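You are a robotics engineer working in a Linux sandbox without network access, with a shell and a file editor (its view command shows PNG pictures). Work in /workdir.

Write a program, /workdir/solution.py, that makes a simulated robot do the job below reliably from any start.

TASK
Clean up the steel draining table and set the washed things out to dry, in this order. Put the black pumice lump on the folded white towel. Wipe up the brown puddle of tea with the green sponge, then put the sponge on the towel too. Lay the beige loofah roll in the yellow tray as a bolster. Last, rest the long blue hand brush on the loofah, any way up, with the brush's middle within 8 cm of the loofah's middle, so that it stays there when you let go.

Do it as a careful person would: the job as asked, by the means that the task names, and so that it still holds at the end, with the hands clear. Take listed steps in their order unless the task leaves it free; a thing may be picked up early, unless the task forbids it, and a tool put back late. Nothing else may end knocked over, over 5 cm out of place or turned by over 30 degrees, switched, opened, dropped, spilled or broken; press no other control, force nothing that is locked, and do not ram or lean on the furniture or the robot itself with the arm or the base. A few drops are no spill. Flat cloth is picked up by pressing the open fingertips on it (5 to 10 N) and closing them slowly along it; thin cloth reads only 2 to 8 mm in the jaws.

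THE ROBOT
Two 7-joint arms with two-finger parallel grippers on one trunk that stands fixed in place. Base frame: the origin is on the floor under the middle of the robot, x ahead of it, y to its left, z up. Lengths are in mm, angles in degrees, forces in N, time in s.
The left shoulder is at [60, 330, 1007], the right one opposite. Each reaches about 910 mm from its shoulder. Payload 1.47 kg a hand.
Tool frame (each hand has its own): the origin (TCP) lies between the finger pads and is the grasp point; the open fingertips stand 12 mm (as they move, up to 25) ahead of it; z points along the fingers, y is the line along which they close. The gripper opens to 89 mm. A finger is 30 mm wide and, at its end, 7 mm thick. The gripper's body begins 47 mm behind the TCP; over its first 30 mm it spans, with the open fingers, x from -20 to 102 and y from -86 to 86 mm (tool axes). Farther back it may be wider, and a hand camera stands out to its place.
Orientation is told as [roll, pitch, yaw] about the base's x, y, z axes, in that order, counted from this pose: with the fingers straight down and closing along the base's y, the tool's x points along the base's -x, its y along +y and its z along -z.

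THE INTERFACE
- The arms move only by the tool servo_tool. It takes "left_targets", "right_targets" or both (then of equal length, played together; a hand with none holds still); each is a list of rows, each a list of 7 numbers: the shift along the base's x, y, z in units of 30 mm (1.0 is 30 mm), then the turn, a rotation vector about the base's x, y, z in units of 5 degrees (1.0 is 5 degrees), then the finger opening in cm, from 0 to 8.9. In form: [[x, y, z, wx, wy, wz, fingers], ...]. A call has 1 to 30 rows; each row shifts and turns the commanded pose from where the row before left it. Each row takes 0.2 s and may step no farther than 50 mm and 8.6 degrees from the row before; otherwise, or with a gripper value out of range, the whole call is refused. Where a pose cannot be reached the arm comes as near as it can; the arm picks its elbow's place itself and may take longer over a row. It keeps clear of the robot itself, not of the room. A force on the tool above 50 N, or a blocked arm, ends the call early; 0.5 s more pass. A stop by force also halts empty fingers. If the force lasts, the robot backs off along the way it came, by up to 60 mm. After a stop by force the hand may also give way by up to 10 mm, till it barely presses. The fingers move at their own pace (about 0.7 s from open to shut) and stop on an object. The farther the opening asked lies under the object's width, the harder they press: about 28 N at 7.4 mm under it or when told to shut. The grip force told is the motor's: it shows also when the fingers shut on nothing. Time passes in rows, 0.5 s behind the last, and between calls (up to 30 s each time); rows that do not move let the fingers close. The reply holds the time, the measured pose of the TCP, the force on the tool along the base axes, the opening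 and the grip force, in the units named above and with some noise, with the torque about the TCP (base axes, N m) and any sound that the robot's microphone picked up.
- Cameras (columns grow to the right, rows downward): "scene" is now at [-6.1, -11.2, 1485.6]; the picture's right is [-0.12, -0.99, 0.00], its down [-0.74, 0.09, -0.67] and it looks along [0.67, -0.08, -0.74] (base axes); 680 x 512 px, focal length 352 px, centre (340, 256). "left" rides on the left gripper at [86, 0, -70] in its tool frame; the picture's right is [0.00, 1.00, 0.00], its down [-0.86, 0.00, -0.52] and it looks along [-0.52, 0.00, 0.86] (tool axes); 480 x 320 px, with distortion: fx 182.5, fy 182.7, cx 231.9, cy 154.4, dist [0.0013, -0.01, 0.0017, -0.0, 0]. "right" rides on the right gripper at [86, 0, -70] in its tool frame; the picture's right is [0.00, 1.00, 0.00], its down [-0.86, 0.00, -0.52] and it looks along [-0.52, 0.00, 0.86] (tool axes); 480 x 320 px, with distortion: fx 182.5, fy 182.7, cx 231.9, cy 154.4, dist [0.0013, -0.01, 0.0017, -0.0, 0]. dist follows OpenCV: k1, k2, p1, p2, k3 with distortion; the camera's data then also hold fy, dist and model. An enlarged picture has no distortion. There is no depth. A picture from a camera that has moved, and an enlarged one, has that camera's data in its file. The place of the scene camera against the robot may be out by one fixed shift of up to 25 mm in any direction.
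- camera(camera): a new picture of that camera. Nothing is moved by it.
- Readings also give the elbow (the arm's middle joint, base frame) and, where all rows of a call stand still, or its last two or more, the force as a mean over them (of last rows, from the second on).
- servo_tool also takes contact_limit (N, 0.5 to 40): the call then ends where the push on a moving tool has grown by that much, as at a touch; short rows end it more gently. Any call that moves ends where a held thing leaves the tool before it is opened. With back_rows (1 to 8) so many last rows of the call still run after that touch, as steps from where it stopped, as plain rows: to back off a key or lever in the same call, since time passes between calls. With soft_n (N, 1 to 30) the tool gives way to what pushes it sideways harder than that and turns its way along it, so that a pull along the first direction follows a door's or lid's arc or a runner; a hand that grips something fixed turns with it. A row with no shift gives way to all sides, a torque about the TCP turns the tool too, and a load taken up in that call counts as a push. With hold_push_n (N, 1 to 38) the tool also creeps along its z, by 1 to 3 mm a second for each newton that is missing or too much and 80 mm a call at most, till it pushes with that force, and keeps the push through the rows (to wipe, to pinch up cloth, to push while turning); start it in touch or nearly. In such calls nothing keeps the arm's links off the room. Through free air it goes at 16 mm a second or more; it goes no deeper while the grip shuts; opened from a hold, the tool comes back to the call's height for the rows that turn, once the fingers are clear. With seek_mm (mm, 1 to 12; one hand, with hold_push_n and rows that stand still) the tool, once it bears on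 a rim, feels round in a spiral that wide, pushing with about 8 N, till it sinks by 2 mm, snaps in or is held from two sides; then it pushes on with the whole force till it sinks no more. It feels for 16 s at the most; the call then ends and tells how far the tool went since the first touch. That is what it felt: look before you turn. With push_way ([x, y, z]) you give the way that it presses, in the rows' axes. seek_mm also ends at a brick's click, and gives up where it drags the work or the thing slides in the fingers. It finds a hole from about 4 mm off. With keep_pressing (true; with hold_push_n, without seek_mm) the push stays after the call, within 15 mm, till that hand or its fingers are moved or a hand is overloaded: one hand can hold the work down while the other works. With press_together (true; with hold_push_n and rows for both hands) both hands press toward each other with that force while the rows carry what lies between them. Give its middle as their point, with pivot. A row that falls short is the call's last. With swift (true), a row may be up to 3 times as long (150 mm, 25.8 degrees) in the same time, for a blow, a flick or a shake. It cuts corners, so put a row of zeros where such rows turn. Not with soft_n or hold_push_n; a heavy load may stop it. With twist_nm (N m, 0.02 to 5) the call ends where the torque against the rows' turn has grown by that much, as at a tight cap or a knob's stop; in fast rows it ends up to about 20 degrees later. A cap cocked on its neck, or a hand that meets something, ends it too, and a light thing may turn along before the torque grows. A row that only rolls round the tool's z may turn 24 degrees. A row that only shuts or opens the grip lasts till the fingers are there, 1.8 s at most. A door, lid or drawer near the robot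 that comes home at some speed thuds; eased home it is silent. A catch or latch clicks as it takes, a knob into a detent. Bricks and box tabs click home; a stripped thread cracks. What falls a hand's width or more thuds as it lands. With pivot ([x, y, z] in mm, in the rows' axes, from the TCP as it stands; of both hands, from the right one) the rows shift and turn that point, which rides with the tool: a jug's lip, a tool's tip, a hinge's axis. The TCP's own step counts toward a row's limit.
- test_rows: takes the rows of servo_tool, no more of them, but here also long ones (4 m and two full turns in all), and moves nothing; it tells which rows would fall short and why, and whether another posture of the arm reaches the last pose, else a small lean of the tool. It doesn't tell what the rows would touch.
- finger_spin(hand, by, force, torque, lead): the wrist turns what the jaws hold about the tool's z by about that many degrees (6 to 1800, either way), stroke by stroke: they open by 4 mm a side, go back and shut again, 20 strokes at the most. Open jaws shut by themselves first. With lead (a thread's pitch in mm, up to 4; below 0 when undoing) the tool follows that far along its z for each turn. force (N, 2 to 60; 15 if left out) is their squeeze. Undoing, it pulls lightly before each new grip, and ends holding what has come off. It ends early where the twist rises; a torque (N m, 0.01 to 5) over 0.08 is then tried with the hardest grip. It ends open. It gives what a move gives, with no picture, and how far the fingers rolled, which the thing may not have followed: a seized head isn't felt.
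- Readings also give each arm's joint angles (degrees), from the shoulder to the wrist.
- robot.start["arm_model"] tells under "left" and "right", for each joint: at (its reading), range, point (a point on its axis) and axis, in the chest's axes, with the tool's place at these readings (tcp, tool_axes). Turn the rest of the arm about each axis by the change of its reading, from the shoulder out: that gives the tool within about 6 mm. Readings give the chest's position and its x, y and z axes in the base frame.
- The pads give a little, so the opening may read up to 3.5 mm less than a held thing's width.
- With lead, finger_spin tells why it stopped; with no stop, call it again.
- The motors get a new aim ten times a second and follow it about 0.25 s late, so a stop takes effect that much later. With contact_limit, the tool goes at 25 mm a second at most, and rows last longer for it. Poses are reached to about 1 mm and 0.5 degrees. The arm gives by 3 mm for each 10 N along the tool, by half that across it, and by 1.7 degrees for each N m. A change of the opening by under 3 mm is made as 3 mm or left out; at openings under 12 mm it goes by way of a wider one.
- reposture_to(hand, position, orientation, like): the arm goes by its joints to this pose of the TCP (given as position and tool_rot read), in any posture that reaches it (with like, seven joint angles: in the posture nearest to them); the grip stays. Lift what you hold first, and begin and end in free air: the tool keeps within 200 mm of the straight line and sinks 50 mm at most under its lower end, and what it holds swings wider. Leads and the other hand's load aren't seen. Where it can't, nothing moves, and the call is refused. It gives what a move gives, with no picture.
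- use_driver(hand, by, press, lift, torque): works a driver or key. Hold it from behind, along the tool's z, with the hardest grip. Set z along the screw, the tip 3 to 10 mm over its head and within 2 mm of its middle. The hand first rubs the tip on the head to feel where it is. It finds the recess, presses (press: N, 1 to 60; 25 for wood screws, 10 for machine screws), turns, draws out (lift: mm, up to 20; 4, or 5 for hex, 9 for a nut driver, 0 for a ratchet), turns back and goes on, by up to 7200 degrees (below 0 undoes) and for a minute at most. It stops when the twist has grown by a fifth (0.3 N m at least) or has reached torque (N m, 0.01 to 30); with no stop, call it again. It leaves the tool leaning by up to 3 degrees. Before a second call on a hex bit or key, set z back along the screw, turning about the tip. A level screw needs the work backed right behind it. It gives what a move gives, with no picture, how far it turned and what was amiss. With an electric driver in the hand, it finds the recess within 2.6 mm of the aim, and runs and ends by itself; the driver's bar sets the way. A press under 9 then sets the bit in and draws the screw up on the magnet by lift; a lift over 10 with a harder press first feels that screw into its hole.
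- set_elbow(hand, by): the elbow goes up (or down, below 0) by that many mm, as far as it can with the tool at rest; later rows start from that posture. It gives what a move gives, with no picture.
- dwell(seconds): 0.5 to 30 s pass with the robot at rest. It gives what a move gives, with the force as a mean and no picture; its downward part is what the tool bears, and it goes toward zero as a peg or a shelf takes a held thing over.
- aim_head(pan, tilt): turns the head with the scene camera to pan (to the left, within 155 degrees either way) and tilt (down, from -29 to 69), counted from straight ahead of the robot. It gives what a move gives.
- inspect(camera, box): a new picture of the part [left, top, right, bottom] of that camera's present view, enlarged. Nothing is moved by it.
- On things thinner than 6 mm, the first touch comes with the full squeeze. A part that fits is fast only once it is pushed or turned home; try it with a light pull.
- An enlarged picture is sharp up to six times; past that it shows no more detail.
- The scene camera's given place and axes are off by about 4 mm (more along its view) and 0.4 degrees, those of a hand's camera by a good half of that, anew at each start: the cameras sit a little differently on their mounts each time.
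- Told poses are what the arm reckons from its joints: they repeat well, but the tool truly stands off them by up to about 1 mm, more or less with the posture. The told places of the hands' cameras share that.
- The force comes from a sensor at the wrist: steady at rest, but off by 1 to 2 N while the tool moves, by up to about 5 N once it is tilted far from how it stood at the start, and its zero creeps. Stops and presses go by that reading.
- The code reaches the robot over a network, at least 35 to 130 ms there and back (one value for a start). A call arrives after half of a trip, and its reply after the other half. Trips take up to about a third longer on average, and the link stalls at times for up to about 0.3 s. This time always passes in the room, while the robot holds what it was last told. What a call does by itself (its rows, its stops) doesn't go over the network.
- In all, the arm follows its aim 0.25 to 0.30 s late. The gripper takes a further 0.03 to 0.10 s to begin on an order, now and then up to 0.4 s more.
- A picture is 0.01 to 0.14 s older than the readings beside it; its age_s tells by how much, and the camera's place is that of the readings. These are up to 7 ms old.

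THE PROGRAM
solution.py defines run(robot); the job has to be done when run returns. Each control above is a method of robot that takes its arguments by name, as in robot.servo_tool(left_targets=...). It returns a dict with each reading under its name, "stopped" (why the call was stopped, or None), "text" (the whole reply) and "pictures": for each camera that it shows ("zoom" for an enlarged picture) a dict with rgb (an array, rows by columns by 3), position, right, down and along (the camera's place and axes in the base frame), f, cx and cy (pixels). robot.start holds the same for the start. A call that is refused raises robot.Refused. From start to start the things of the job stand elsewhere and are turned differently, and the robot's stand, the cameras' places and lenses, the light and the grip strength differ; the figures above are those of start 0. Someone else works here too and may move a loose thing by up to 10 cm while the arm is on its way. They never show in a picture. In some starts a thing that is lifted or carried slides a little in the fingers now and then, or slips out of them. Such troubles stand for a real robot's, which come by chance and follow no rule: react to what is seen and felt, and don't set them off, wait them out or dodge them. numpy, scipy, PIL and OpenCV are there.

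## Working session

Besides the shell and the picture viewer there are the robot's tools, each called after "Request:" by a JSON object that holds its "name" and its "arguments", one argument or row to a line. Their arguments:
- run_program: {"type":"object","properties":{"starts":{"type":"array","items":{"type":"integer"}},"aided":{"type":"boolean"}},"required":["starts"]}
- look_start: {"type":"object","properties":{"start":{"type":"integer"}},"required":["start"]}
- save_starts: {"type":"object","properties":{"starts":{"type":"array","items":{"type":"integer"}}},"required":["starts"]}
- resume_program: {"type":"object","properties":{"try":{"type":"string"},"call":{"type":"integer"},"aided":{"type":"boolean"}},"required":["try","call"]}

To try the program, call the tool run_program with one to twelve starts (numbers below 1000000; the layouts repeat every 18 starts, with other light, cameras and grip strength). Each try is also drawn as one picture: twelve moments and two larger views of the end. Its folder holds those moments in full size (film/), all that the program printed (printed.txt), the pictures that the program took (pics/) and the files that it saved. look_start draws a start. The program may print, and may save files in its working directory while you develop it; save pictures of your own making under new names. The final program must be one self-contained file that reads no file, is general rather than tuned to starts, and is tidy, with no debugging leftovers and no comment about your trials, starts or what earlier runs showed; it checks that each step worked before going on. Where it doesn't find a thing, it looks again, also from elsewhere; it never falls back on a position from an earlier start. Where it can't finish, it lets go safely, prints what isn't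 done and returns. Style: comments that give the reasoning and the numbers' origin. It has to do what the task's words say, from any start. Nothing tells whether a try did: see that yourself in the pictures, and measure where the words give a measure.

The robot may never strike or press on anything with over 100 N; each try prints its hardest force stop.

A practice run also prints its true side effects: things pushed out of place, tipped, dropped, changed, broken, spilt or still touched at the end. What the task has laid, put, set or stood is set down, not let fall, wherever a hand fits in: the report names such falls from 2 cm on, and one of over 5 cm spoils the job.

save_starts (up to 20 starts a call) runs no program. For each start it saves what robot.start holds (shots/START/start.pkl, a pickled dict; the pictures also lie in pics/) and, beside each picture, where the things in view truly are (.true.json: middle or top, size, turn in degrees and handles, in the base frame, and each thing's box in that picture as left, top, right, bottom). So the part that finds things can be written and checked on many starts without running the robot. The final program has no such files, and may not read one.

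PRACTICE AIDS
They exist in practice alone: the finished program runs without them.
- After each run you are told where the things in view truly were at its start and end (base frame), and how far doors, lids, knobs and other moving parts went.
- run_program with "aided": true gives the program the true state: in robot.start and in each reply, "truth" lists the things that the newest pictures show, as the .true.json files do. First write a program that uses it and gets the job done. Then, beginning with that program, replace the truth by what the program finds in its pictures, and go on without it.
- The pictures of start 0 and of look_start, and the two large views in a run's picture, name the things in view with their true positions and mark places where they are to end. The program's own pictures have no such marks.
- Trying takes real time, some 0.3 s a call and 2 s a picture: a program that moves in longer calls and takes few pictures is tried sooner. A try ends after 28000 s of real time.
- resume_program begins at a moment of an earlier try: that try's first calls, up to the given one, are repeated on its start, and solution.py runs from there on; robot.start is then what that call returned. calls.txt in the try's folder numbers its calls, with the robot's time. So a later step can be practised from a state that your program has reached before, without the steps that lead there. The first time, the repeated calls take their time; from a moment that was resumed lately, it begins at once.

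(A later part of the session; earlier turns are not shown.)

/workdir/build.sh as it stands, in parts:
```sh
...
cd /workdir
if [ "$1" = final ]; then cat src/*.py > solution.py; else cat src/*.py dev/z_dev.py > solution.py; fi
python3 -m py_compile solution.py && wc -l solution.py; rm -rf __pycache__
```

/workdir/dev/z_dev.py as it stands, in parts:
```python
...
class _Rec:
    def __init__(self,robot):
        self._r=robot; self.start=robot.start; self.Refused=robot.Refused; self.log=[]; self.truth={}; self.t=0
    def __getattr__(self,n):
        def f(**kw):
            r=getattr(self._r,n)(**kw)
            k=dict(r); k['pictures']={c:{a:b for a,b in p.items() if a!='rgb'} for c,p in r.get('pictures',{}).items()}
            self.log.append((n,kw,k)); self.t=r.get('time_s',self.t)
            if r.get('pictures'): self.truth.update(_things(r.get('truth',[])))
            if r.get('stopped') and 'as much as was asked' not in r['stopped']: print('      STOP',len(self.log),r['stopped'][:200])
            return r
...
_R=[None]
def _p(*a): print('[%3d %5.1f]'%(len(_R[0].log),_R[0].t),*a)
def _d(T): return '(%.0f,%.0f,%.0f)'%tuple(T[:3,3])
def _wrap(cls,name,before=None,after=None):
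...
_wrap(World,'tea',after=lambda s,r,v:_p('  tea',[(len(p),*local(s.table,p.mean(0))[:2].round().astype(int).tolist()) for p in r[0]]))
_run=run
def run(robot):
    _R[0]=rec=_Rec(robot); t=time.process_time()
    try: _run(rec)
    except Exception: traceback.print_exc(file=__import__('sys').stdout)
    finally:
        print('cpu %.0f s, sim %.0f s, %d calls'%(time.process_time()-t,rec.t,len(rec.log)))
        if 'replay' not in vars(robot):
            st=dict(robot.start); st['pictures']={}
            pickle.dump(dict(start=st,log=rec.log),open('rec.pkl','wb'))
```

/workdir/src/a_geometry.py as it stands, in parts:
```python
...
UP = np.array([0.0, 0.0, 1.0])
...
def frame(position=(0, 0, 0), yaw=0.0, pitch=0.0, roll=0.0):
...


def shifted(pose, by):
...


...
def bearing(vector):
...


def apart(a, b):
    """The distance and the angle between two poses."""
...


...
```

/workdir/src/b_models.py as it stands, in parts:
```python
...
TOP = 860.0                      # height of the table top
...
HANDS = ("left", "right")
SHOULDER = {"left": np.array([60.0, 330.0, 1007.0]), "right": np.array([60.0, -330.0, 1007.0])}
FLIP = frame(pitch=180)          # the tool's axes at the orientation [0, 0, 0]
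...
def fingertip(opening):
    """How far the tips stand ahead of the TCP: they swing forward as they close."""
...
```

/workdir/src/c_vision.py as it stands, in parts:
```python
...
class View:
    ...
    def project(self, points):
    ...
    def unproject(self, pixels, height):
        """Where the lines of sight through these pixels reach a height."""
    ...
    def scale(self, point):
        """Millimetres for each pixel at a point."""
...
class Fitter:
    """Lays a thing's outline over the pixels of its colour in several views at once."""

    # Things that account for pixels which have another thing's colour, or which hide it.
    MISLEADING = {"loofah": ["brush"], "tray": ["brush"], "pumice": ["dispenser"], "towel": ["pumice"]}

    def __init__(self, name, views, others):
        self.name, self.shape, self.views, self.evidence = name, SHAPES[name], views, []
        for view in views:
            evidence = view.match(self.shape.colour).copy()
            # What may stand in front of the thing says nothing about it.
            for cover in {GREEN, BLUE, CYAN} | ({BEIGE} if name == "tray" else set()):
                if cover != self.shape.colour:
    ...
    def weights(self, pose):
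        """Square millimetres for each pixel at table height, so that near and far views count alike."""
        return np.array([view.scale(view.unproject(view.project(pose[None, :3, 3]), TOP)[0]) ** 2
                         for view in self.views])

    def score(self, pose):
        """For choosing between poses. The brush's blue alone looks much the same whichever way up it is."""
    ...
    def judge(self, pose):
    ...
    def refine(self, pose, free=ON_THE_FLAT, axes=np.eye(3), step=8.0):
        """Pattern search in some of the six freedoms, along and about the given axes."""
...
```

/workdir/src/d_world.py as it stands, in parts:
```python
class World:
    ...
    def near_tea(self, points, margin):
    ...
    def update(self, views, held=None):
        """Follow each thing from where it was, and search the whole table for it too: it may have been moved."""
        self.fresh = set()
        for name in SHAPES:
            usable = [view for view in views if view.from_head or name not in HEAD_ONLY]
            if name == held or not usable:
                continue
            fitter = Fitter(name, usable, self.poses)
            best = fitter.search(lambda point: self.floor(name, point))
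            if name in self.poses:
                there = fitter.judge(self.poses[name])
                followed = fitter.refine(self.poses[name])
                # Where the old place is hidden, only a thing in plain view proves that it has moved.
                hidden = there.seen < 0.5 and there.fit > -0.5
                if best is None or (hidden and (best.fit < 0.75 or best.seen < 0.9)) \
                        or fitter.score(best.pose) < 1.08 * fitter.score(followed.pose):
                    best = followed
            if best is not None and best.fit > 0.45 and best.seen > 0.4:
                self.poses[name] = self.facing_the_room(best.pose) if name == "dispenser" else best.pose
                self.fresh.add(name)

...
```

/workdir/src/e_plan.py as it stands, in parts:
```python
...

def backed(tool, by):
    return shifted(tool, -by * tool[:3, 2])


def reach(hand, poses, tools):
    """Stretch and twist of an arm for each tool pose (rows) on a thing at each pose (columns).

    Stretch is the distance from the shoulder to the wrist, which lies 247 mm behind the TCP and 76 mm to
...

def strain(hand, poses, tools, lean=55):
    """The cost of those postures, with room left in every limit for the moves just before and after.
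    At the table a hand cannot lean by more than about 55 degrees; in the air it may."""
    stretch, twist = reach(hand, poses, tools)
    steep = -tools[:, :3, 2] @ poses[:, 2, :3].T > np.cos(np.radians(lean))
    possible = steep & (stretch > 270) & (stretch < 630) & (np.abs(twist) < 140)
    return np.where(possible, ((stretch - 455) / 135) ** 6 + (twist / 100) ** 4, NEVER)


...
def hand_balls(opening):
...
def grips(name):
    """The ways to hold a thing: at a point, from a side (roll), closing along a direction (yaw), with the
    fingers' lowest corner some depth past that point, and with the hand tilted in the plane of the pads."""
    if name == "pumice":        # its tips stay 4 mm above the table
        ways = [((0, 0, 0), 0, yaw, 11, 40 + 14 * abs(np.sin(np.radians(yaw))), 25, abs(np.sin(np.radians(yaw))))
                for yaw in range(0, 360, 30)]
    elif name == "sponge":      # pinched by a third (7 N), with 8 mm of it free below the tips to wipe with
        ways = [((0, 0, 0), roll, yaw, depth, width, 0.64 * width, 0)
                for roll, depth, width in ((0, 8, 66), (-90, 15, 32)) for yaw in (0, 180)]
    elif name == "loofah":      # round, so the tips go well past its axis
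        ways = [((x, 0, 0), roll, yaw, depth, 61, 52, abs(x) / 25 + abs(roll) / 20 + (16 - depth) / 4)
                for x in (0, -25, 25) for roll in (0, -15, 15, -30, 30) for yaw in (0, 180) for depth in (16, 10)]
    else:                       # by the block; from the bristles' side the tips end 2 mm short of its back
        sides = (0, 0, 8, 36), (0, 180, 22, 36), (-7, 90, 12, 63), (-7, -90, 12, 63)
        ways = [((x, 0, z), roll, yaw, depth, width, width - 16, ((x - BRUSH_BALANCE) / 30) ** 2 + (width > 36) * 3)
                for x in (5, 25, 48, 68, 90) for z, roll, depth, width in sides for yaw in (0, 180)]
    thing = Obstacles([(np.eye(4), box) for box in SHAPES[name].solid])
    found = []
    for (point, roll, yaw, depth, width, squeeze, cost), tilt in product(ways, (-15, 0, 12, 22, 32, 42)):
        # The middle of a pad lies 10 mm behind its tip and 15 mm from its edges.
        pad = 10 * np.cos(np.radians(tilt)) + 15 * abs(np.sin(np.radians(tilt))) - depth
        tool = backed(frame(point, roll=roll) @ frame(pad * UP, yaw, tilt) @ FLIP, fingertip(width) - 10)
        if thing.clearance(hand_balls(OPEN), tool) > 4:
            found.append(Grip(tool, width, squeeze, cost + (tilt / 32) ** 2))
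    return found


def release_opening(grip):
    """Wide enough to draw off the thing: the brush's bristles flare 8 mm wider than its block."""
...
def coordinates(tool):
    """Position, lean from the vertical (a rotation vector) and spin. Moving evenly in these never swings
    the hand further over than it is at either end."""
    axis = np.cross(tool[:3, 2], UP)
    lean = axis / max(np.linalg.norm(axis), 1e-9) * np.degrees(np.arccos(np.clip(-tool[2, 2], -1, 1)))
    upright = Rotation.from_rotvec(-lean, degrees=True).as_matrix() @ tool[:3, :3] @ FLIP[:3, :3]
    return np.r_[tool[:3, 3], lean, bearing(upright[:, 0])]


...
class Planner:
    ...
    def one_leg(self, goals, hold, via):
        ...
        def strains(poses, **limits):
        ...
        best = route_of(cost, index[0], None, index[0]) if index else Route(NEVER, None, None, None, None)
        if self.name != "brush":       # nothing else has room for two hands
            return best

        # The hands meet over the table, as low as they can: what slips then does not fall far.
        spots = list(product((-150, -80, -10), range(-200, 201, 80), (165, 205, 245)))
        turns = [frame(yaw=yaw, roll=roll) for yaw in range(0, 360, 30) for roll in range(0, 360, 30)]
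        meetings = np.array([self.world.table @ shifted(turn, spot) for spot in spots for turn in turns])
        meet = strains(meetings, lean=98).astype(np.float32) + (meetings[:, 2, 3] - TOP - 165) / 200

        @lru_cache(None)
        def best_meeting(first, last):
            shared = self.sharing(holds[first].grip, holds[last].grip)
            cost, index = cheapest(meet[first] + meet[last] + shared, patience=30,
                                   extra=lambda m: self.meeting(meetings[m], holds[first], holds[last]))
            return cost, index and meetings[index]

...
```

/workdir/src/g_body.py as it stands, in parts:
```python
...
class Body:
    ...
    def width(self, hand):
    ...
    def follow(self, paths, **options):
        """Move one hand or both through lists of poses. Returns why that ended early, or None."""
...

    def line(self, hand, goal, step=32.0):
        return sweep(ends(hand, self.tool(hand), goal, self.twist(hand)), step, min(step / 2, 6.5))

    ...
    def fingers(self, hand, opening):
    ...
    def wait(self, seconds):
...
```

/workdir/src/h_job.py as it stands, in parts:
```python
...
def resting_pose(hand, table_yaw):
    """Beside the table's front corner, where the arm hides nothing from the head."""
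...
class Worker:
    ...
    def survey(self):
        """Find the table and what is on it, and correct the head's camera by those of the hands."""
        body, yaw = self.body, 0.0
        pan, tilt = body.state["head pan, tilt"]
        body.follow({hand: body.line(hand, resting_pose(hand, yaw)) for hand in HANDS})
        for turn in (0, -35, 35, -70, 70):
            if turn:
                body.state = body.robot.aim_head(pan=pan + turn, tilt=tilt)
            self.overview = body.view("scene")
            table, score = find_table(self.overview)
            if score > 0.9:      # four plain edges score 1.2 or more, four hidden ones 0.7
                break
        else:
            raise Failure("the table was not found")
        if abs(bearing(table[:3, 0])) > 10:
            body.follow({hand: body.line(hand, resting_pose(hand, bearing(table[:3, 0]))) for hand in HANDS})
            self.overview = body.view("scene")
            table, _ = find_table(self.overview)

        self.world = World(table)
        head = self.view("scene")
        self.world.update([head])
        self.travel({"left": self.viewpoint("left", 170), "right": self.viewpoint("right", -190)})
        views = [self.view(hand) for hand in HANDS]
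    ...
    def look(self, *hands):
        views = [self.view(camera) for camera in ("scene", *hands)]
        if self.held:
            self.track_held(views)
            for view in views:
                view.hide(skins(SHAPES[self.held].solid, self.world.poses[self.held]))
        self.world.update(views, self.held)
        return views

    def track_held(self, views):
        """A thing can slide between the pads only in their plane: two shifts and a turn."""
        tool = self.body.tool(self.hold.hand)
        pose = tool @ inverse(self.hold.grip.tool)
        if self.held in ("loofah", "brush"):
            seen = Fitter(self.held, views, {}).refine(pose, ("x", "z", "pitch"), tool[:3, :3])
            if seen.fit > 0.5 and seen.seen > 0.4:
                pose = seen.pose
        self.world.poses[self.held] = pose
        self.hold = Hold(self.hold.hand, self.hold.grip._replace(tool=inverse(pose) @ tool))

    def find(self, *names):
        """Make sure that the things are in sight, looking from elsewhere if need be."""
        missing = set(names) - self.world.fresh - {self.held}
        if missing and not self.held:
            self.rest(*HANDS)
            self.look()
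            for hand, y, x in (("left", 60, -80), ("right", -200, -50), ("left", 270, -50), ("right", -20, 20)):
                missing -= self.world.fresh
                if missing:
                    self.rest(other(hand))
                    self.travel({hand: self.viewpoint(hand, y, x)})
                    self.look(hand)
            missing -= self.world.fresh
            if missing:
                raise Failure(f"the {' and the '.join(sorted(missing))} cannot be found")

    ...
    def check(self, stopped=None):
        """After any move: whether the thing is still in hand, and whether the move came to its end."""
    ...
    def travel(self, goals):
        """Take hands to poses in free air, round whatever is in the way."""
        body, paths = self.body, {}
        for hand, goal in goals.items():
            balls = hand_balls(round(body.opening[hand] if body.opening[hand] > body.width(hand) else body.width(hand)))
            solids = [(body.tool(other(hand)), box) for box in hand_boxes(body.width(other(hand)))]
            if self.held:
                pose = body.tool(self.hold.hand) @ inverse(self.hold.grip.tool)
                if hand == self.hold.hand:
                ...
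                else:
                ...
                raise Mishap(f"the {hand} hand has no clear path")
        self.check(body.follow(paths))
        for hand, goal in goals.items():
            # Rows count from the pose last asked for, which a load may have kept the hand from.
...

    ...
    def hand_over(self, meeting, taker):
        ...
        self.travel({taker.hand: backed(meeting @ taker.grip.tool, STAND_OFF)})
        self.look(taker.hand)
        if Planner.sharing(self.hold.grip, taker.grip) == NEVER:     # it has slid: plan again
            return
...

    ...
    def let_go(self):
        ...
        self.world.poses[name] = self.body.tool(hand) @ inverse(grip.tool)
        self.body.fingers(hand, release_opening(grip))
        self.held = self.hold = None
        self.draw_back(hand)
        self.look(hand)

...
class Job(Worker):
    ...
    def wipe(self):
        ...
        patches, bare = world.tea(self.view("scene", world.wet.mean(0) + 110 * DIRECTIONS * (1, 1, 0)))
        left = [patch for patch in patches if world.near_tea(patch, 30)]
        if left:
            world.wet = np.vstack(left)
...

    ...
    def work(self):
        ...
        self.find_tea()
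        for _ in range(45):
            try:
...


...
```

View /workdir/v/b.png

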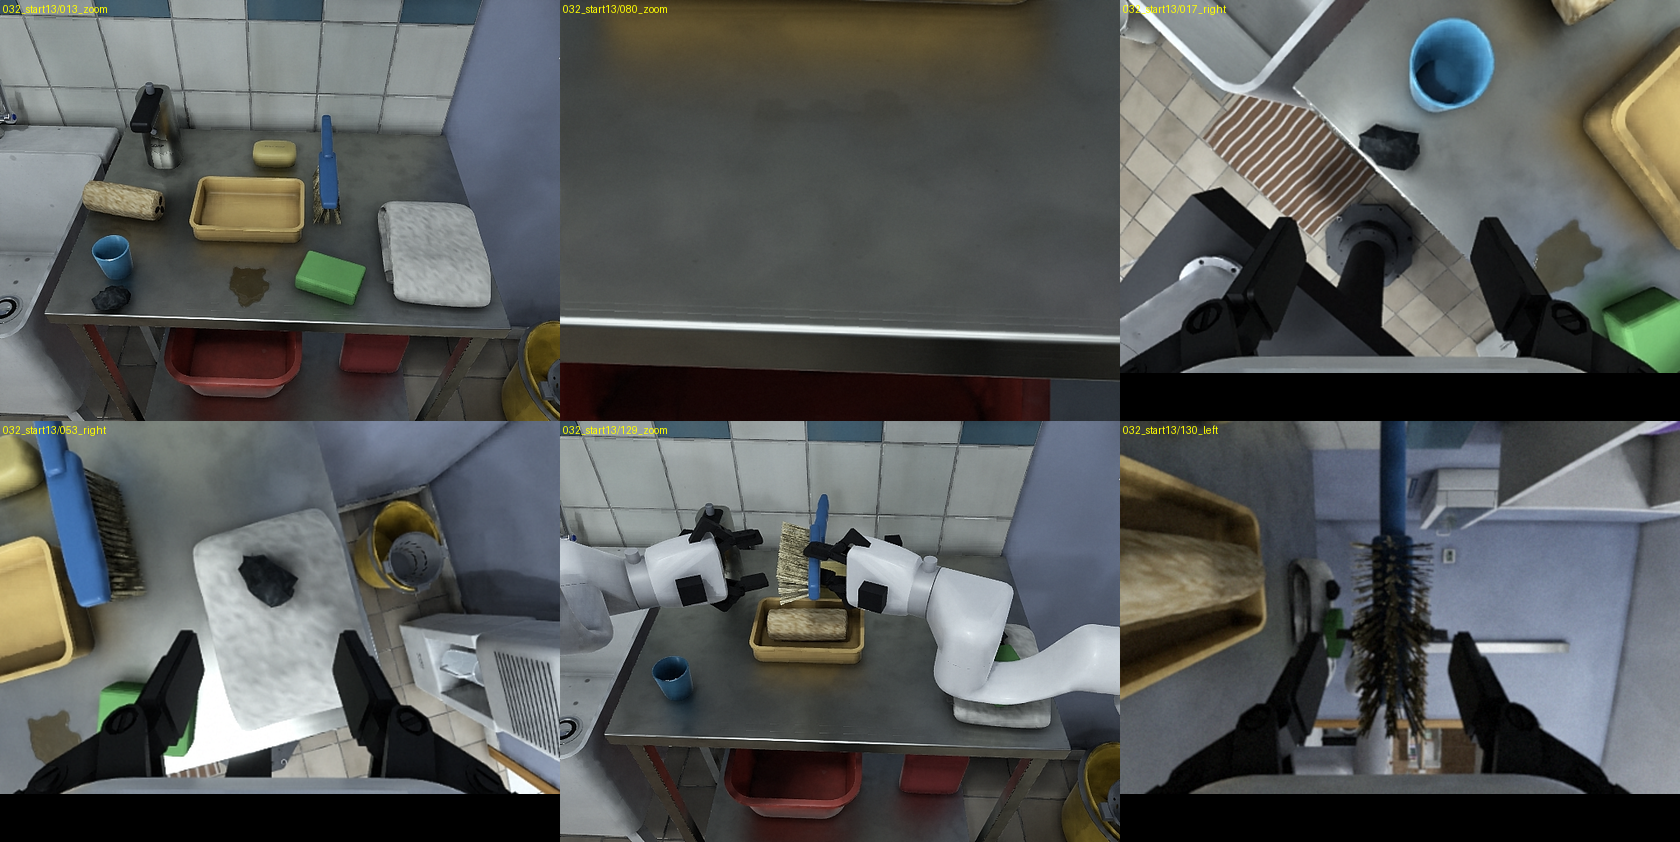

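```bash
cd /workdir && python3 - <<'EOF'
def sub(f,*pairs):
    s=open(f).read()
    for a,b in pairs:
        assert s.count(a)==1,(f,a,s.count(a))
        s=s.replace(a,b)
    open(f,'w').write(s)
open('dev/ed.py','w').write('''def sub(f,*pairs):
    f='/workdir/'+f; s=open(f).read()
    for a,b in pairs:
        assert s.count(a)==1,(f,a,s.count(a))
        s=s.replace(a,b)
    open(f,'w').write(s)
''')
sub('src/c_vision.py',
('''        return np.array([view.scale(view.unproject(view.project(pose[None, :3, 3]), TOP)[0]) ** 2
                         for view in self.views])''',
'''        return np.array([min(view.scale(view.unproject(view.project(pose[None, :3, 3]), TOP)[0]),
                             1.5 * view.scale(pose[:3, 3])) ** 2 for view in self.views])'''),
('"pumice": ["dispenser"]','"pumice": ["dispenser", "cup"]'))
sub('src/d_world.py',
('''                # Where the old place is hidden, only a thing in plain view proves that it has moved.
                hidden = there.seen < 0.5 and there.fit > -0.5
                if best is None or (hidden and (best.fit < 0.75 or best.seen < 0.9)) \\
                        or fitter.score(best.pose) < 1.08 * fitter.score(followed.pose):
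                    best = followed
''','''                if followed.seen < 0.8 and there.fit > followed.fit - 0.2:      # a glimpse improves nothing
                    followed = there
                # Where the old place is hidden, only a plain view of the thing near by proves that it has moved.
                hidden = there.seen < 0.5 and there.fit > -0.5
                if best is None or fitter.score(best.pose) < 1.08 * fitter.score(followed.pose) or hidden and (
                        best.fit < 0.75 or best.seen < 0.9 or apart(best.pose, there.pose)[0] > 130):
                    best = followed
'''))
sub('src/e_plan.py',
('''    if name == "pumice":        # its tips stay 4 mm above the table
        ways = [((0, 0, 0), 0, yaw, 11, 40 + 14 * abs(np.sin(np.radians(yaw))), 25, abs(np.sin(np.radians(yaw))))
                for yaw in range(0, 360, 30)]''',
'''    if name == "pumice":        # tips 2 mm above the table; across its length it may twist out of the jaws
        slants = [(yaw, abs(np.sin(np.radians(yaw)))) for yaw in range(0, 360, 20)]
        ways = [((0, 0, 0), 0, yaw, 13, 42 + 12 * slant, 25, 5 * slant ** 2) for yaw, slant in slants]'''),
('''        pad = 10 * np.cos(np.radians(tilt)) + 15 * abs(np.sin(np.radians(tilt))) - depth
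        tool = backed(frame(point, roll=roll) @ frame(pad * UP, yaw, tilt) @ FLIP, fingertip(width) - 10)''',
'''        pad = 10 * np.cos(np.radians(tilt)) + 15 * abs(np.sin(np.radians(tilt))) - depth
        tool = backed(frame(point, roll=roll) @ frame(pad * UP, yaw, tilt) @ FLIP, fingertip(width) - 10)'''),
('''def backed(tool, by):
    return shifted(tool, -by * tool[:3, 2])
''','''def backed(tool, by):
    return shifted(tool, -by * tool[:3, 2])


def lean(tool):
    return np.degrees(np.arccos(np.clip(-tool[2, 2], -1, 1)))
'''),
("def strain(hand, poses, tools, lean=55):","def strain(hand, poses, tools, most_lean=55):"),
("np.cos(np.radians(lean))","np.cos(np.radians(most_lean))"),
("strains(meetings, lean=98)","strains(meetings, most_lean=98)"),
('''    lean = axis / max(np.linalg.norm(axis), 1e-9) * np.degrees(np.arccos(np.clip(-tool[2, 2], -1, 1)))
    upright = Rotation.from_rotvec(-lean, degrees=True).as_matrix() @ tool[:3, :3] @ FLIP[:3, :3]
    return np.r_[tool[:3, 3], lean, bearing(upright[:, 0])]''',
'''    over = axis / max(np.linalg.norm(axis), 1e-9) * lean(tool)
    upright = Rotation.from_rotvec(-over, degrees=True).as_matrix() @ tool[:3, :3] @ FLIP[:3, :3]
    return np.r_[tool[:3, 3], over, bearing(upright[:, 0])]'''))
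sub('src/g_body.py',
('''    def line(self, hand, goal''','''    def swing(self, paths):
        """Follow long paths with the elbows up. An arm lets its elbow drift sideways as the hand leans
        over, and the drying rack hangs only 240 mm beside the right shoulder, at the elbow's height."""
        leaning = max(np.linalg.norm(coordinates(poses[-1])[3:6] - coordinates(poses[0])[3:6])
                      for poses in paths.values())
        length = max(map(len, paths.values())) - 1
        stride = int(np.ceil(length / max(np.ceil(leaning / 30), 1)))
        for first in range(0, length, stride):
            stopped = self.follow({hand: poses[min(first, len(poses) - 1):first + stride + 1]
                                   for hand, poses in paths.items()})
            if stopped:
                return stopped
            for hand in paths:
                across = np.cross(backed(self.tool(hand), 247)[:3, 3] - SHOULDER[hand], UP)
                if abs((self.state[f"{hand}_elbow"] - SHOULDER[hand]) @ across) > 75 * np.linalg.norm(across):
                    self.state = self.robot.set_elbow(hand=hand, by=120)
                    if self.state["stopped"]:
                        return self.state["stopped"]
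        return None

    def line(self, hand, goal'''))
sub('src/h_job.py',
("        self.check(body.follow(paths))\n","        self.check(body.swing(paths))\n"),
('''        body.follow({hand: body.line(hand, resting_pose(hand, yaw)) for hand in HANDS})''','''        body.swing({hand: body.line(hand, resting_pose(hand, 0)) for hand in HANDS})'''),
('''        body, yaw = self.body, 0.0
''','''        body = self.body
'''),
("body.follow({hand: body.line(hand, resting_pose(hand, bearing(table[:3, 0])))","body.swing({hand: body.line(hand, resting_pose(hand, bearing(table[:3, 0])))"),
('''        views = [self.view(camera) for camera in ("scene", *hands)]
''','''        """Bring the world up to date. A hand that leans far over sees the blue walls, not the table."""
        views = [self.view("scene")] + [self.view(hand) for hand in hands if lean(self.body.tool(hand)) < 60]
'''),
('''            seen = Fitter(self.held, views, {}).refine(pose, ("x", "z", "pitch"), tool[:3, :3])
            if seen.fit > 0.5 and seen.seen > 0.4:
                pose = seen.pose
''','''            fitter = Fitter(self.held, views, {})
            seen = fitter.refine(pose, ("x", "z", "pitch"), tool[:3, :3], step=4)
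            if seen.fit > max(0.5, fitter.judge(pose).fit + 0.1) and seen.seen > 0.5:
                pose = seen.pose
'''),
('''        self.look(taker.hand)
''','''        self.look()
'''),
('''            balls = hand_balls(round(body.opening[hand] if body.opening[hand] > body.width(hand) else body.width(hand)))
''','''            balls = hand_balls(round(max(body.opening[hand], body.width(hand))))
'''),
('''        left = [patch for patch in patches if world.near_tea(patch, 30)]
''','''        left = [patch for patch in patches if world.near_tea(patch, 10)]
'''),
('''        self.body.fingers(hand, release_opening(grip))
        self.held = self.hold = None
''','''        if name == "brush": self.view(hand)
        self.body.fingers(hand, release_opening(grip))
        if name == "brush": self.body.wait(1); self.view(hand); self.view("scene")
        self.held = self.hold = None
'''))
sub('dev/z_dev.py',
('''_run=run
''','''def _lookb(s,*hands):
    _R[0].looks.append(dict(pic=_R[0].pics,call=len(_R[0].log),state={k:v for k,v in s.body.state.items() if k not in('pictures','truth')},shift=s.body.head_shift.copy(),table=s.world.table,poses=dict(s.world.poses),held=s.held,hold=s.hold and (s.hold.hand,tuple(s.hold.grip))))
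def _looka(s,r,*hands): _R[0].looks[-1].update(n=len(r),after=dict(s.world.poses),truth=dict(_R[0].truth))
_wrap(Worker,'look',_lookb,_looka)
_run=run
'''),
("self.truth={}; self.t=0","self.truth={}; self.t=0; self.pics=0; self.looks=[]"),
("if r.get('pictures'): self.truth","if r.get('pictures'): self.pics+=1; self.truth"),
("dict(start=st,log=rec.log)","dict(start=st,log=rec.log,looks=rec.looks)"),
("def _p(*a): print('[%3d %5.1f]'%(len(_R[0].log),_R[0].t),*a)","def _p(*a): _R[0].lines.append(' '.join(['[%3d %5.1f]'%(len(_R[0].log),_R[0].t),*map(str,a)]))\n_print=print\ndef print(*a,**k): _print(*a,**k); _p('**',*a)"),
("self.pics=0;","self.pics=0; self.lines=[];"),
("print('      STOP',len(self.log),r['stopped'][:200])","_p('  STOP',r['stopped'][:200])"),
("            st=dict(robot.start)","            open('trace.txt','w').write('\\n'.join(rec.lines)+'\\n')\n            st=dict(robot.start)"),
("traceback.print_exc(file=__import__('sys').stdout)","print(traceback.format_exc())"))
sub('src/h_job.py',("for _ in range(45):","for _ in range(26):"))
EOF
./build.sh
```

```text
1533 solution.py
```

Request:
{"name": "run_program", "arguments": {
  "starts": [13,0,5],
  "aided": true
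}}

```text
start 13: the program ran to its end; ended at 313 s after 161 calls; force stops 0; side effects: none; picture: runs/035_start13/film.png
truly, at the start (base frame, mm): pumice lump middle [444.0, 289.0, 874.0], turned -61.0 degrees; folded hand towel middle [570.0, -250.0, 887.0], turned 180.0 degrees; sponge middle [500.0, -70.0, 876.0]; loofah middle [664.0, 321.0, 891.0], turned 77.0 degrees; pocket finds tray inside top [660.0, 80.0, 864.0], turned -90.0 degrees; hand brush middle [781.0, -70.0, 899.0], turned 180.0 degrees; dosing cup middle [516.0, 300.0, 888.0], turned 180.0 degrees; pocket finds tray middle [660.0, 80.0, 880.0], turned -90.0 degrees
truly, at the end (base frame, mm): pumice lump middle [507.0, -248.0, 929.0], turned -162.0 degrees; folded hand towel middle [570.0, -250.0, 887.0], turned 180.0 degrees; sponge middle [606.0, -250.0, 931.0]; loofah middle [660.0, 85.0, 895.0], turned 90.0 degrees; pocket finds tray inside top [660.0, 80.0, 864.0], turned -90.0 degrees; hand brush middle [660.0, 64.0, 954.0], turned 93.0 degrees; dosing cup middle [516.0, 300.0, 888.0], turned 180.0 degrees
truly, parts that move: sensor soap dispenser pump rod slides from 0 (shut) to 13 (open) mm: -0 at the start, -0 to -0 on the way, -0 at the end; sensor soap dispenser power button slides from 0 (shut) to 3 (open) mm: -0 at the start, -0 to -0 on the way, -0 at the end; cold tap turns from 0 (shut) to 85 (open) degrees: -0 at the start, -0 to -0 on the way, -0 at the end; tap spout turns from 0 (shut) to 60 (open) degrees: 0 at the start, 0 to 0 on the way, 0 at the end
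Trying again: the pumice slipped out of the right hand.
Trying again: the pumice slipped out of the right hand.
All done.
cpu 34 s, sim 313 s, 161 calls

start 0: the program ran to its end; ended at 276 s after 146 calls; force stops 0; side effects: none; picture: runs/035_start0/film.png
truly, at the start (base frame, mm): pumice lump middle [646.0, 326.0, 874.0], turned 147.0 degrees; folded hand towel middle [666.0, -302.0, 887.0], turned -88.0 degrees; sponge middle [500.0, -120.0, 876.0]; loofah middle [719.0, 180.0, 891.0], turned 180.0 degrees; pocket finds tray inside top [735.0, 31.0, 864.0], turned -20.0 degrees; hand brush middle [830.0, -120.0, 899.0], turned 180.0 degrees
truly, at the end (base frame, mm): pumice lump middle [669.0, -347.0, 929.0], turned -4.0 degrees; folded hand towel middle [666.0, -302.0, 887.0], turned -88.0 degrees; sponge middle [668.0, -252.0, 931.0]; loofah middle [735.0, 32.0, 895.0], turned 159.0 degrees; hand brush middle [769.0, 24.0, 954.0], turned 160.0 degrees; dosing cup middle [565.0, 250.0, 888.0], turned 180.0 degrees
truly, parts that move: sensor soap dispenser pump rod slides from 0 (shut) to 13 (open) mm: -0 at the start, -0 to -0 on the way, -0 at the end; sensor soap dispenser power button slides from 0 (shut) to 3 (open) mm: -0 at the start, -0 to -0 on the way, -0 at the end; cold tap turns from 0 (shut) to 85 (open) degrees: -0 at the start, -0 to -0 on the way, -0 at the end; tap spout turns from 0 (shut) to 60 (open) degrees: 0 at the start, 0 to 0 on the way, 0 at the end
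All done.
cpu 34 s, sim 276 s, 146 calls

start 5: the program ran to its end; ended at 456 s after 260 calls; force stops 0; side effects: none; picture: runs/035_start5/film.png
truly, at the start (base frame, mm): pumice lump middle [560.0, 232.0, 874.0], turned -18.0 degrees; folded hand towel middle [611.0, -250.0, 887.0], turned 180.0 degrees; sponge middle [500.0, -70.0, 876.0]; loofah middle [711.0, 230.0, 891.0], turned 180.0 degrees; pocket finds tray inside top [736.0, 67.0, 864.0], turned 1.0 degrees; hand brush middle [831.0, -101.0, 899.0], turned -172.0 degrees; dosing cup middle [557.0, 300.0, 888.0], turned 180.0 degrees
truly, at the end (base frame, mm): pumice lump middle [670.0, -248.0, 929.0], turned -153.0 degrees; folded hand towel middle [622.0, -255.0, 887.0], turned -179.0 degrees; sponge middle [572.0, -250.0, 931.0]; loofah middle [737.0, 70.0, 895.0], turned 180.0 degrees; hand brush middle [792.0, 73.0, 951.0], turned -179.0 degrees; dosing cup middle [574.0, 335.0, 888.0], turned 164.0 degrees
truly, parts that move: sensor soap dispenser pump rod slides from 0 (shut) to 13 (open) mm: -0 at the start, -0 to -0 on the way, -0 at the end; sensor soap dispenser power button slides from 0 (shut) to 3 (open) mm: -0 at the start, -0 to -0 on the way, -0 at the end
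Trying again: the pumice slipped out of the right hand.
Trying again: the pumice slipped out of the right hand.
Trying again: the pumice slipped out of the right hand.
Trying again: stopped in row 11 (left hand): the force on the tool changed by as much as was asked; the commanded pose now lies on the row's line, as far along as the tool got.
Trying again: stopped in row 11 (left hand): the force on the tool changed by as much as was asked; the commanded pose now lies on the row's line, as far along as the tool got.
Trying again: stopped in row 11 (left hand): the force on the tool changed by as much as was asked; the commanded pose now lies on the row's line, as far along as the tool got.
All done.
cpu 47 s, sim 456 s, 260 calls
```

```bash
cd /workdir && ls && wc -l src/* && cat src/a_geometry.py src/b_models.py
```

```text
build.sh
dev
mont.py
pics
runs
shots
solution.py
src
start0
util.py
v
   96 src/a_geometry.py
  126 src/b_models.py
  252 src/c_vision.py
   97 src/d_world.py
  378 src/e_plan.py
   31 src/f_goals.py
   97 src/g_body.py
  377 src/h_job.py
 1454 total
"""Clear the steel draining table and set the washed things out to dry.

The pumice goes on the towel, the sponge wipes up the tea and follows it, the loofah goes into the
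tray and the brush on to the loofah.

Seeing: each thing is a few rounded boxes of one colour, whose outline is fitted to the pictures of
the head and the hands. Moving: the same boxes are the obstacles among which grips and paths are
chosen. Every grip and every set-down is preceded by a fresh look and followed by a check.

Lengths are in mm, angles in degrees, forces in N. A pose is a 4 x 4 matrix in the base frame.
"""
from collections import namedtuple
from functools import lru_cache
from itertools import product

import cv2
import numpy as np
from scipy.spatial.transform import Rotation

# ---------------------------------------------------------------------------------------------------
# Geometry
# ---------------------------------------------------------------------------------------------------

UP = np.array([0.0, 0.0, 1.0])


def wrap(angle, period=360.0):
    return (angle + period / 2) % period - period / 2


def frame(position=(0, 0, 0), yaw=0.0, pitch=0.0, roll=0.0):
    pose = np.eye(4)
    pose[:3, :3] = Rotation.from_euler("xyz", [roll, pitch, yaw], degrees=True).as_matrix()
    pose[:3, 3] = position
    return pose


def shifted(pose, by):
    pose = pose.copy()
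    pose[:3, 3] += by
    return pose


def inverse(pose):
    return np.linalg.inv(pose)


def carried(pose, points):
    """Points of a pose's own frame in the base frame; a stack of poses gives a stack of results."""
    return np.asarray(points) @ np.swapaxes(pose[..., :3, :3], -1, -2) + pose[..., None, :3, 3]


def local(pose, point):
    return (point - pose[:3, 3]) @ pose[:3, :3]


def bearing(vector):
    return np.degrees(np.arctan2(vector[1], vector[0]))


def apart(a, b):
    """The distance and the angle between two poses."""
    cosine = (np.trace(a[:3, :3].T @ b[:3, :3]) - 1) / 2
    return np.linalg.norm(a[:3, 3] - b[:3, 3]), np.degrees(np.arccos(np.clip(cosine, -1, 1)))


# Directions spread evenly over a sphere (Fibonacci lattice).
_K = np.arange(160) + 0.5
_Z = 1 - _K / 80
DIRECTIONS = np.c_[np.sqrt(1 - _Z ** 2) * np.cos(2.39996 * _K), np.sqrt(1 - _Z ** 2) * np.sin(2.39996 * _K), _Z]


class Box:
    """A box given by its three ranges. Its corners are rounded by one radius or by one for each axis."""

    def __init__(self, x, y, z, corner=0.0):
        low, high = np.sort(np.array([x, y, z], float)).T
        self.middle, self.half = (low + high) / 2, (high - low) / 2
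        radii = np.minimum(corner, self.half)
        self.radius = radii.min()
        bulge = DIRECTIONS * (radii > 0)
        bulge /= np.maximum(np.linalg.norm(bulge, axis=1, keepdims=True), 1e-9)
        self.skin = np.unique(self.middle + np.sign(DIRECTIONS) * (self.half - radii) + radii * bulge, axis=0)

    def balls(self):
        """Rows of x, y, z and radius: balls that fill the box, near enough for a 4 mm wall not to pass."""
        core = self.half - self.radius
        axes = [np.linspace(-c, c, int(np.ceil(2 * c / (8 + 1.2 * self.radius))) + 1) for c in core]
        points = self.middle + np.array(list(product(*axes)))
        return np.c_[points, np.full(len(points), self.radius)]


def span(size):
    return -size / 2, size / 2


# ---------------------------------------------------------------------------------------------------
# The things, the furniture and the robot. Sizes are measured; each frame lies in its thing's middle.
# ---------------------------------------------------------------------------------------------------

TOP = 860.0                      # height of the table top
TOWEL_TOP = TOP + 54
TRAY_FLOOR = TOP + 4
TABLE = np.array([560.0, 760.0])  # its depth and width; its frame has x towards the wall and z = 0 on it

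# Ranges of hue (0 yellow, 90 red, -40 green, -135 blue), saturation and brightness, as View measures
# them. The lower limits of brightness keep out the dim mirror images in the steel.
Colour = namedtuple("Colour", "hue saturation brightness")
GREEN = Colour((-70, -20), (0.36, 2), (0.15, 9))
BLUE = Colour((-155, -124), (0.33, 2), (0.15, 9))
CYAN = Colour((-126, -95), (0.33, 2), (0.05, 9))
YELLOW = Colour((17, 40), (0.32, 2), (0.25, 9))
LEMON = Colour((0, 17), (0.3, 2), (0.5, 9))
BEIGE = Colour((14, 40), (0.15, 0.36), (0.7, 9))
STRAW = Colour((5, 32), (0.12, 0.38), (0.3, 9))
BROWN = Colour((10, 40), (0.17, 0.7), (0.3, 9))
BLACK = Colour((-215, -55), (-1, 0.3), (0.001, 0.85))    # bluish, unlike the shadows between the things
SOOT = Colour((-999, 999), (-1, 0.3), (0.001, 0.7))
WHITE = Colour((-999, 999), (-1, 0.12), (1.4, 9))

# painted: the convex parts that show the colour, as points. solid: the boxes to keep clear of.
# stances: the ways it can lie, as its pose over a point of the surface.
# period: the turn about the vertical after which it looks the same.
Shape = namedtuple("Shape", "colour painted solid stances period")


def hull(*boxes):
    return np.vstack([box.skin for box in boxes])


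def stance(height, roll=0.0, pitch=0.0):
    return frame(height * UP, 0, pitch, roll)


def plain(colour, box, other_stances=()):
    return Shape(colour, [box.skin], [box], [stance(box.half[2]), *other_stances], 180)


# The brush has its head towards +x and its bristles towards -z.
BRUSH_BLUE = [hull(Box((-18, 92), span(33), (9, 24), (6, 6, 4)), Box((-18, 142), span(26), (9, 24), (6, 6, 4))),
              hull(Box((-6, 10), span(22), (14, 32), 8), Box((-142, -126), span(17), (21, 37), 8))]
BRUSH_BLOCK = Box((-20, 142), span(36), (8, 24), 4)
BRUSH_HANDLE = Box((-142, 8), span(22), (15, 37), 8)
BRISTLES = Box((-16, 140), span(44), (-39, 8), 6)
TRAY_WALLS = [Box((s * 96, s * 101), span(142), span(40)) for s in (1, -1)] + \
             [Box(span(202), (s * 66, s * 71), span(40)) for s in (1, -1)]
SPOUT = Box((-80, 40), span(38), (58, 78), 6)

# In the order in which they are looked for: a thing found explains pixels that would mislead later.
SHAPES = {
    "sponge": plain(GREEN, Box(span(100), span(66), span(32), 3), other_stances=[stance(33, 90)]),
    "cup": Shape(CYAN, [hull(Box(span(59), span(59), (25, 28), (30, 30, 0)),
                             Box(span(46), span(46), span(55), (23, 23, 0)))],
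                 [Box(span(60), span(60), span(55), 10)], [stance(27.5)], 15),
    "brush": Shape(BLUE, BRUSH_BLUE, [BRUSH_BLOCK, BRUSH_HANDLE, BRISTLES],
                   [stance(39), stance(30, 180, 2.6), stance(18, 90), stance(18, -90)], 360),
    "tray": Shape(YELLOW, [hull(Box(span(207), span(147), (16, 20), (18, 18, 0)),
                                Box(span(192), span(132), span(40), (14, 14, 0)))],
                  TRAY_WALLS + [Box(span(200), span(140), (-20, -16))], [stance(20)], 180),
    "soap": plain(LEMON, Box(span(92), span(57), span(36), 14)),
    "dispenser": Shape(SOOT, [SPOUT.skin], [SPOUT, Box((-25, 82), span(78), span(156), 15),
                                             Box((12, 38), span(26), (78, 100), 8)], [stance(78)], 180),
    "towel": Shape(WHITE, [Box(span(230), span(166), (-27, 26), (28, 12, 26)).skin],
                   [Box(span(238), span(176), (-27, 32), 15)], [stance(27)], 180),
    "loofah": Shape(BEIGE, [Box(span(150), span(59), span(59), (8, 30, 30)).skin],
                    [Box(span(151), span(61), span(61), 22)], [stance(30.5)], 180),
    "pumice": plain(BLACK, Box(span(54), span(40), span(30), (22, 17, 12))),
}
# Seen from close above, the steel glares as white as the towel, and the robot's own dark chest looks
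# like the spout. These two are taken from the head's pictures alone.
HEAD_ONLY = ("towel", "dispenser")

# What stands round the table, in the table's frame.
ROOM = [
    Box(span(TABLE[0]), span(TABLE[1]), (-100, 0)),    # the top itself
    Box((285, 400), span(3000), (-900, 1500)),         # the wall behind it
    Box((120, 290), (-330, 1200), (425, 900)),         # the shelf on that wall
    Box((-300, 290), (385, 1100), (-300, 45)),         # the sink
    Box((0, 290), (560, 760), (0, 420)),               # its tap
    Box((-1000, 290), (-1000, -640), (-900, 1500)),    # the drying rack and the wall on the right
]

HANDS = ("left", "right")
SHOULDER = {"left": np.array([60.0, 330.0, 1007.0]), "right": np.array([60.0, -330.0, 1007.0])}
FLIP = frame(pitch=180)          # the tool's axes at the orientation [0, 0, 0]
OPEN = 89.0


def fingertip(opening):
    """How far the tips stand ahead of the TCP: they swing forward as they close."""
    return np.interp(opening, [40, 60, 70, OPEN], [24, 21, 18, 12])


def hand_boxes(opening):
    """The hand in the tool frame: both fingers (three boxes each), then the body, camera and flange."""
    inner, tip = opening / 2, fingertip(opening)
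    boxes = []
    for s in (1, -1):
        boxes += [Box(span(30), (s * inner, s * (inner + 7)), (tip - 22, tip), 3),
                  Box(span(30), (s * inner, s * (inner + 15)), (tip - 55, tip - 20), 6),
                  Box(span(26), (s * 25, s * (inner + 42)), (-90, tip - 55), 12)]
    return boxes + [Box(span(44), span(104), (-110, -47), 15), Box((-52, 42), span(104), (-150, -80), 25),
                    Box((70, 106), span(36), (-98, -58), 10), Box((35, 85), span(20), (-145, -90), 10),
                    Box(span(100), span(100), (-300, -140), 50)]


def arm_solids(model, angles, chest):
    """The arm's links as capsules, from the robot's own model of its joints."""
    moved, points, axes = chest, [], []
    for point, axis, at, angle in zip(model["point"], model["axis"], model["at"], angles):
        points.append(carried(moved, [point])[0])
        axes.append(moved[:3, :3] @ axis)
        turn = np.eye(4)
        turn[:3, :3] = Rotation.from_rotvec(np.multiply(axis, angle - at), degrees=True).as_matrix()
        moved = moved @ shifted(turn, point - turn[:3, :3] @ point)
    forearm = points[4] + axes[4] * ((points[3] - points[4]) @ axes[4])     # it leaves the elbow sideways
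    wrist = points[6] + axes[6] * ((points[4] - points[6]) @ axes[6])
    chain = [points[1] - 200 * UP, points[1], points[2], points[3], forearm, points[4], wrist]
    return [np.r_[a + radius * DIRECTIONS, b + radius * DIRECTIONS]
            for a, b, radius in zip(chain, chain[1:], (85, 85, 80, 75, 72, 62))]
```

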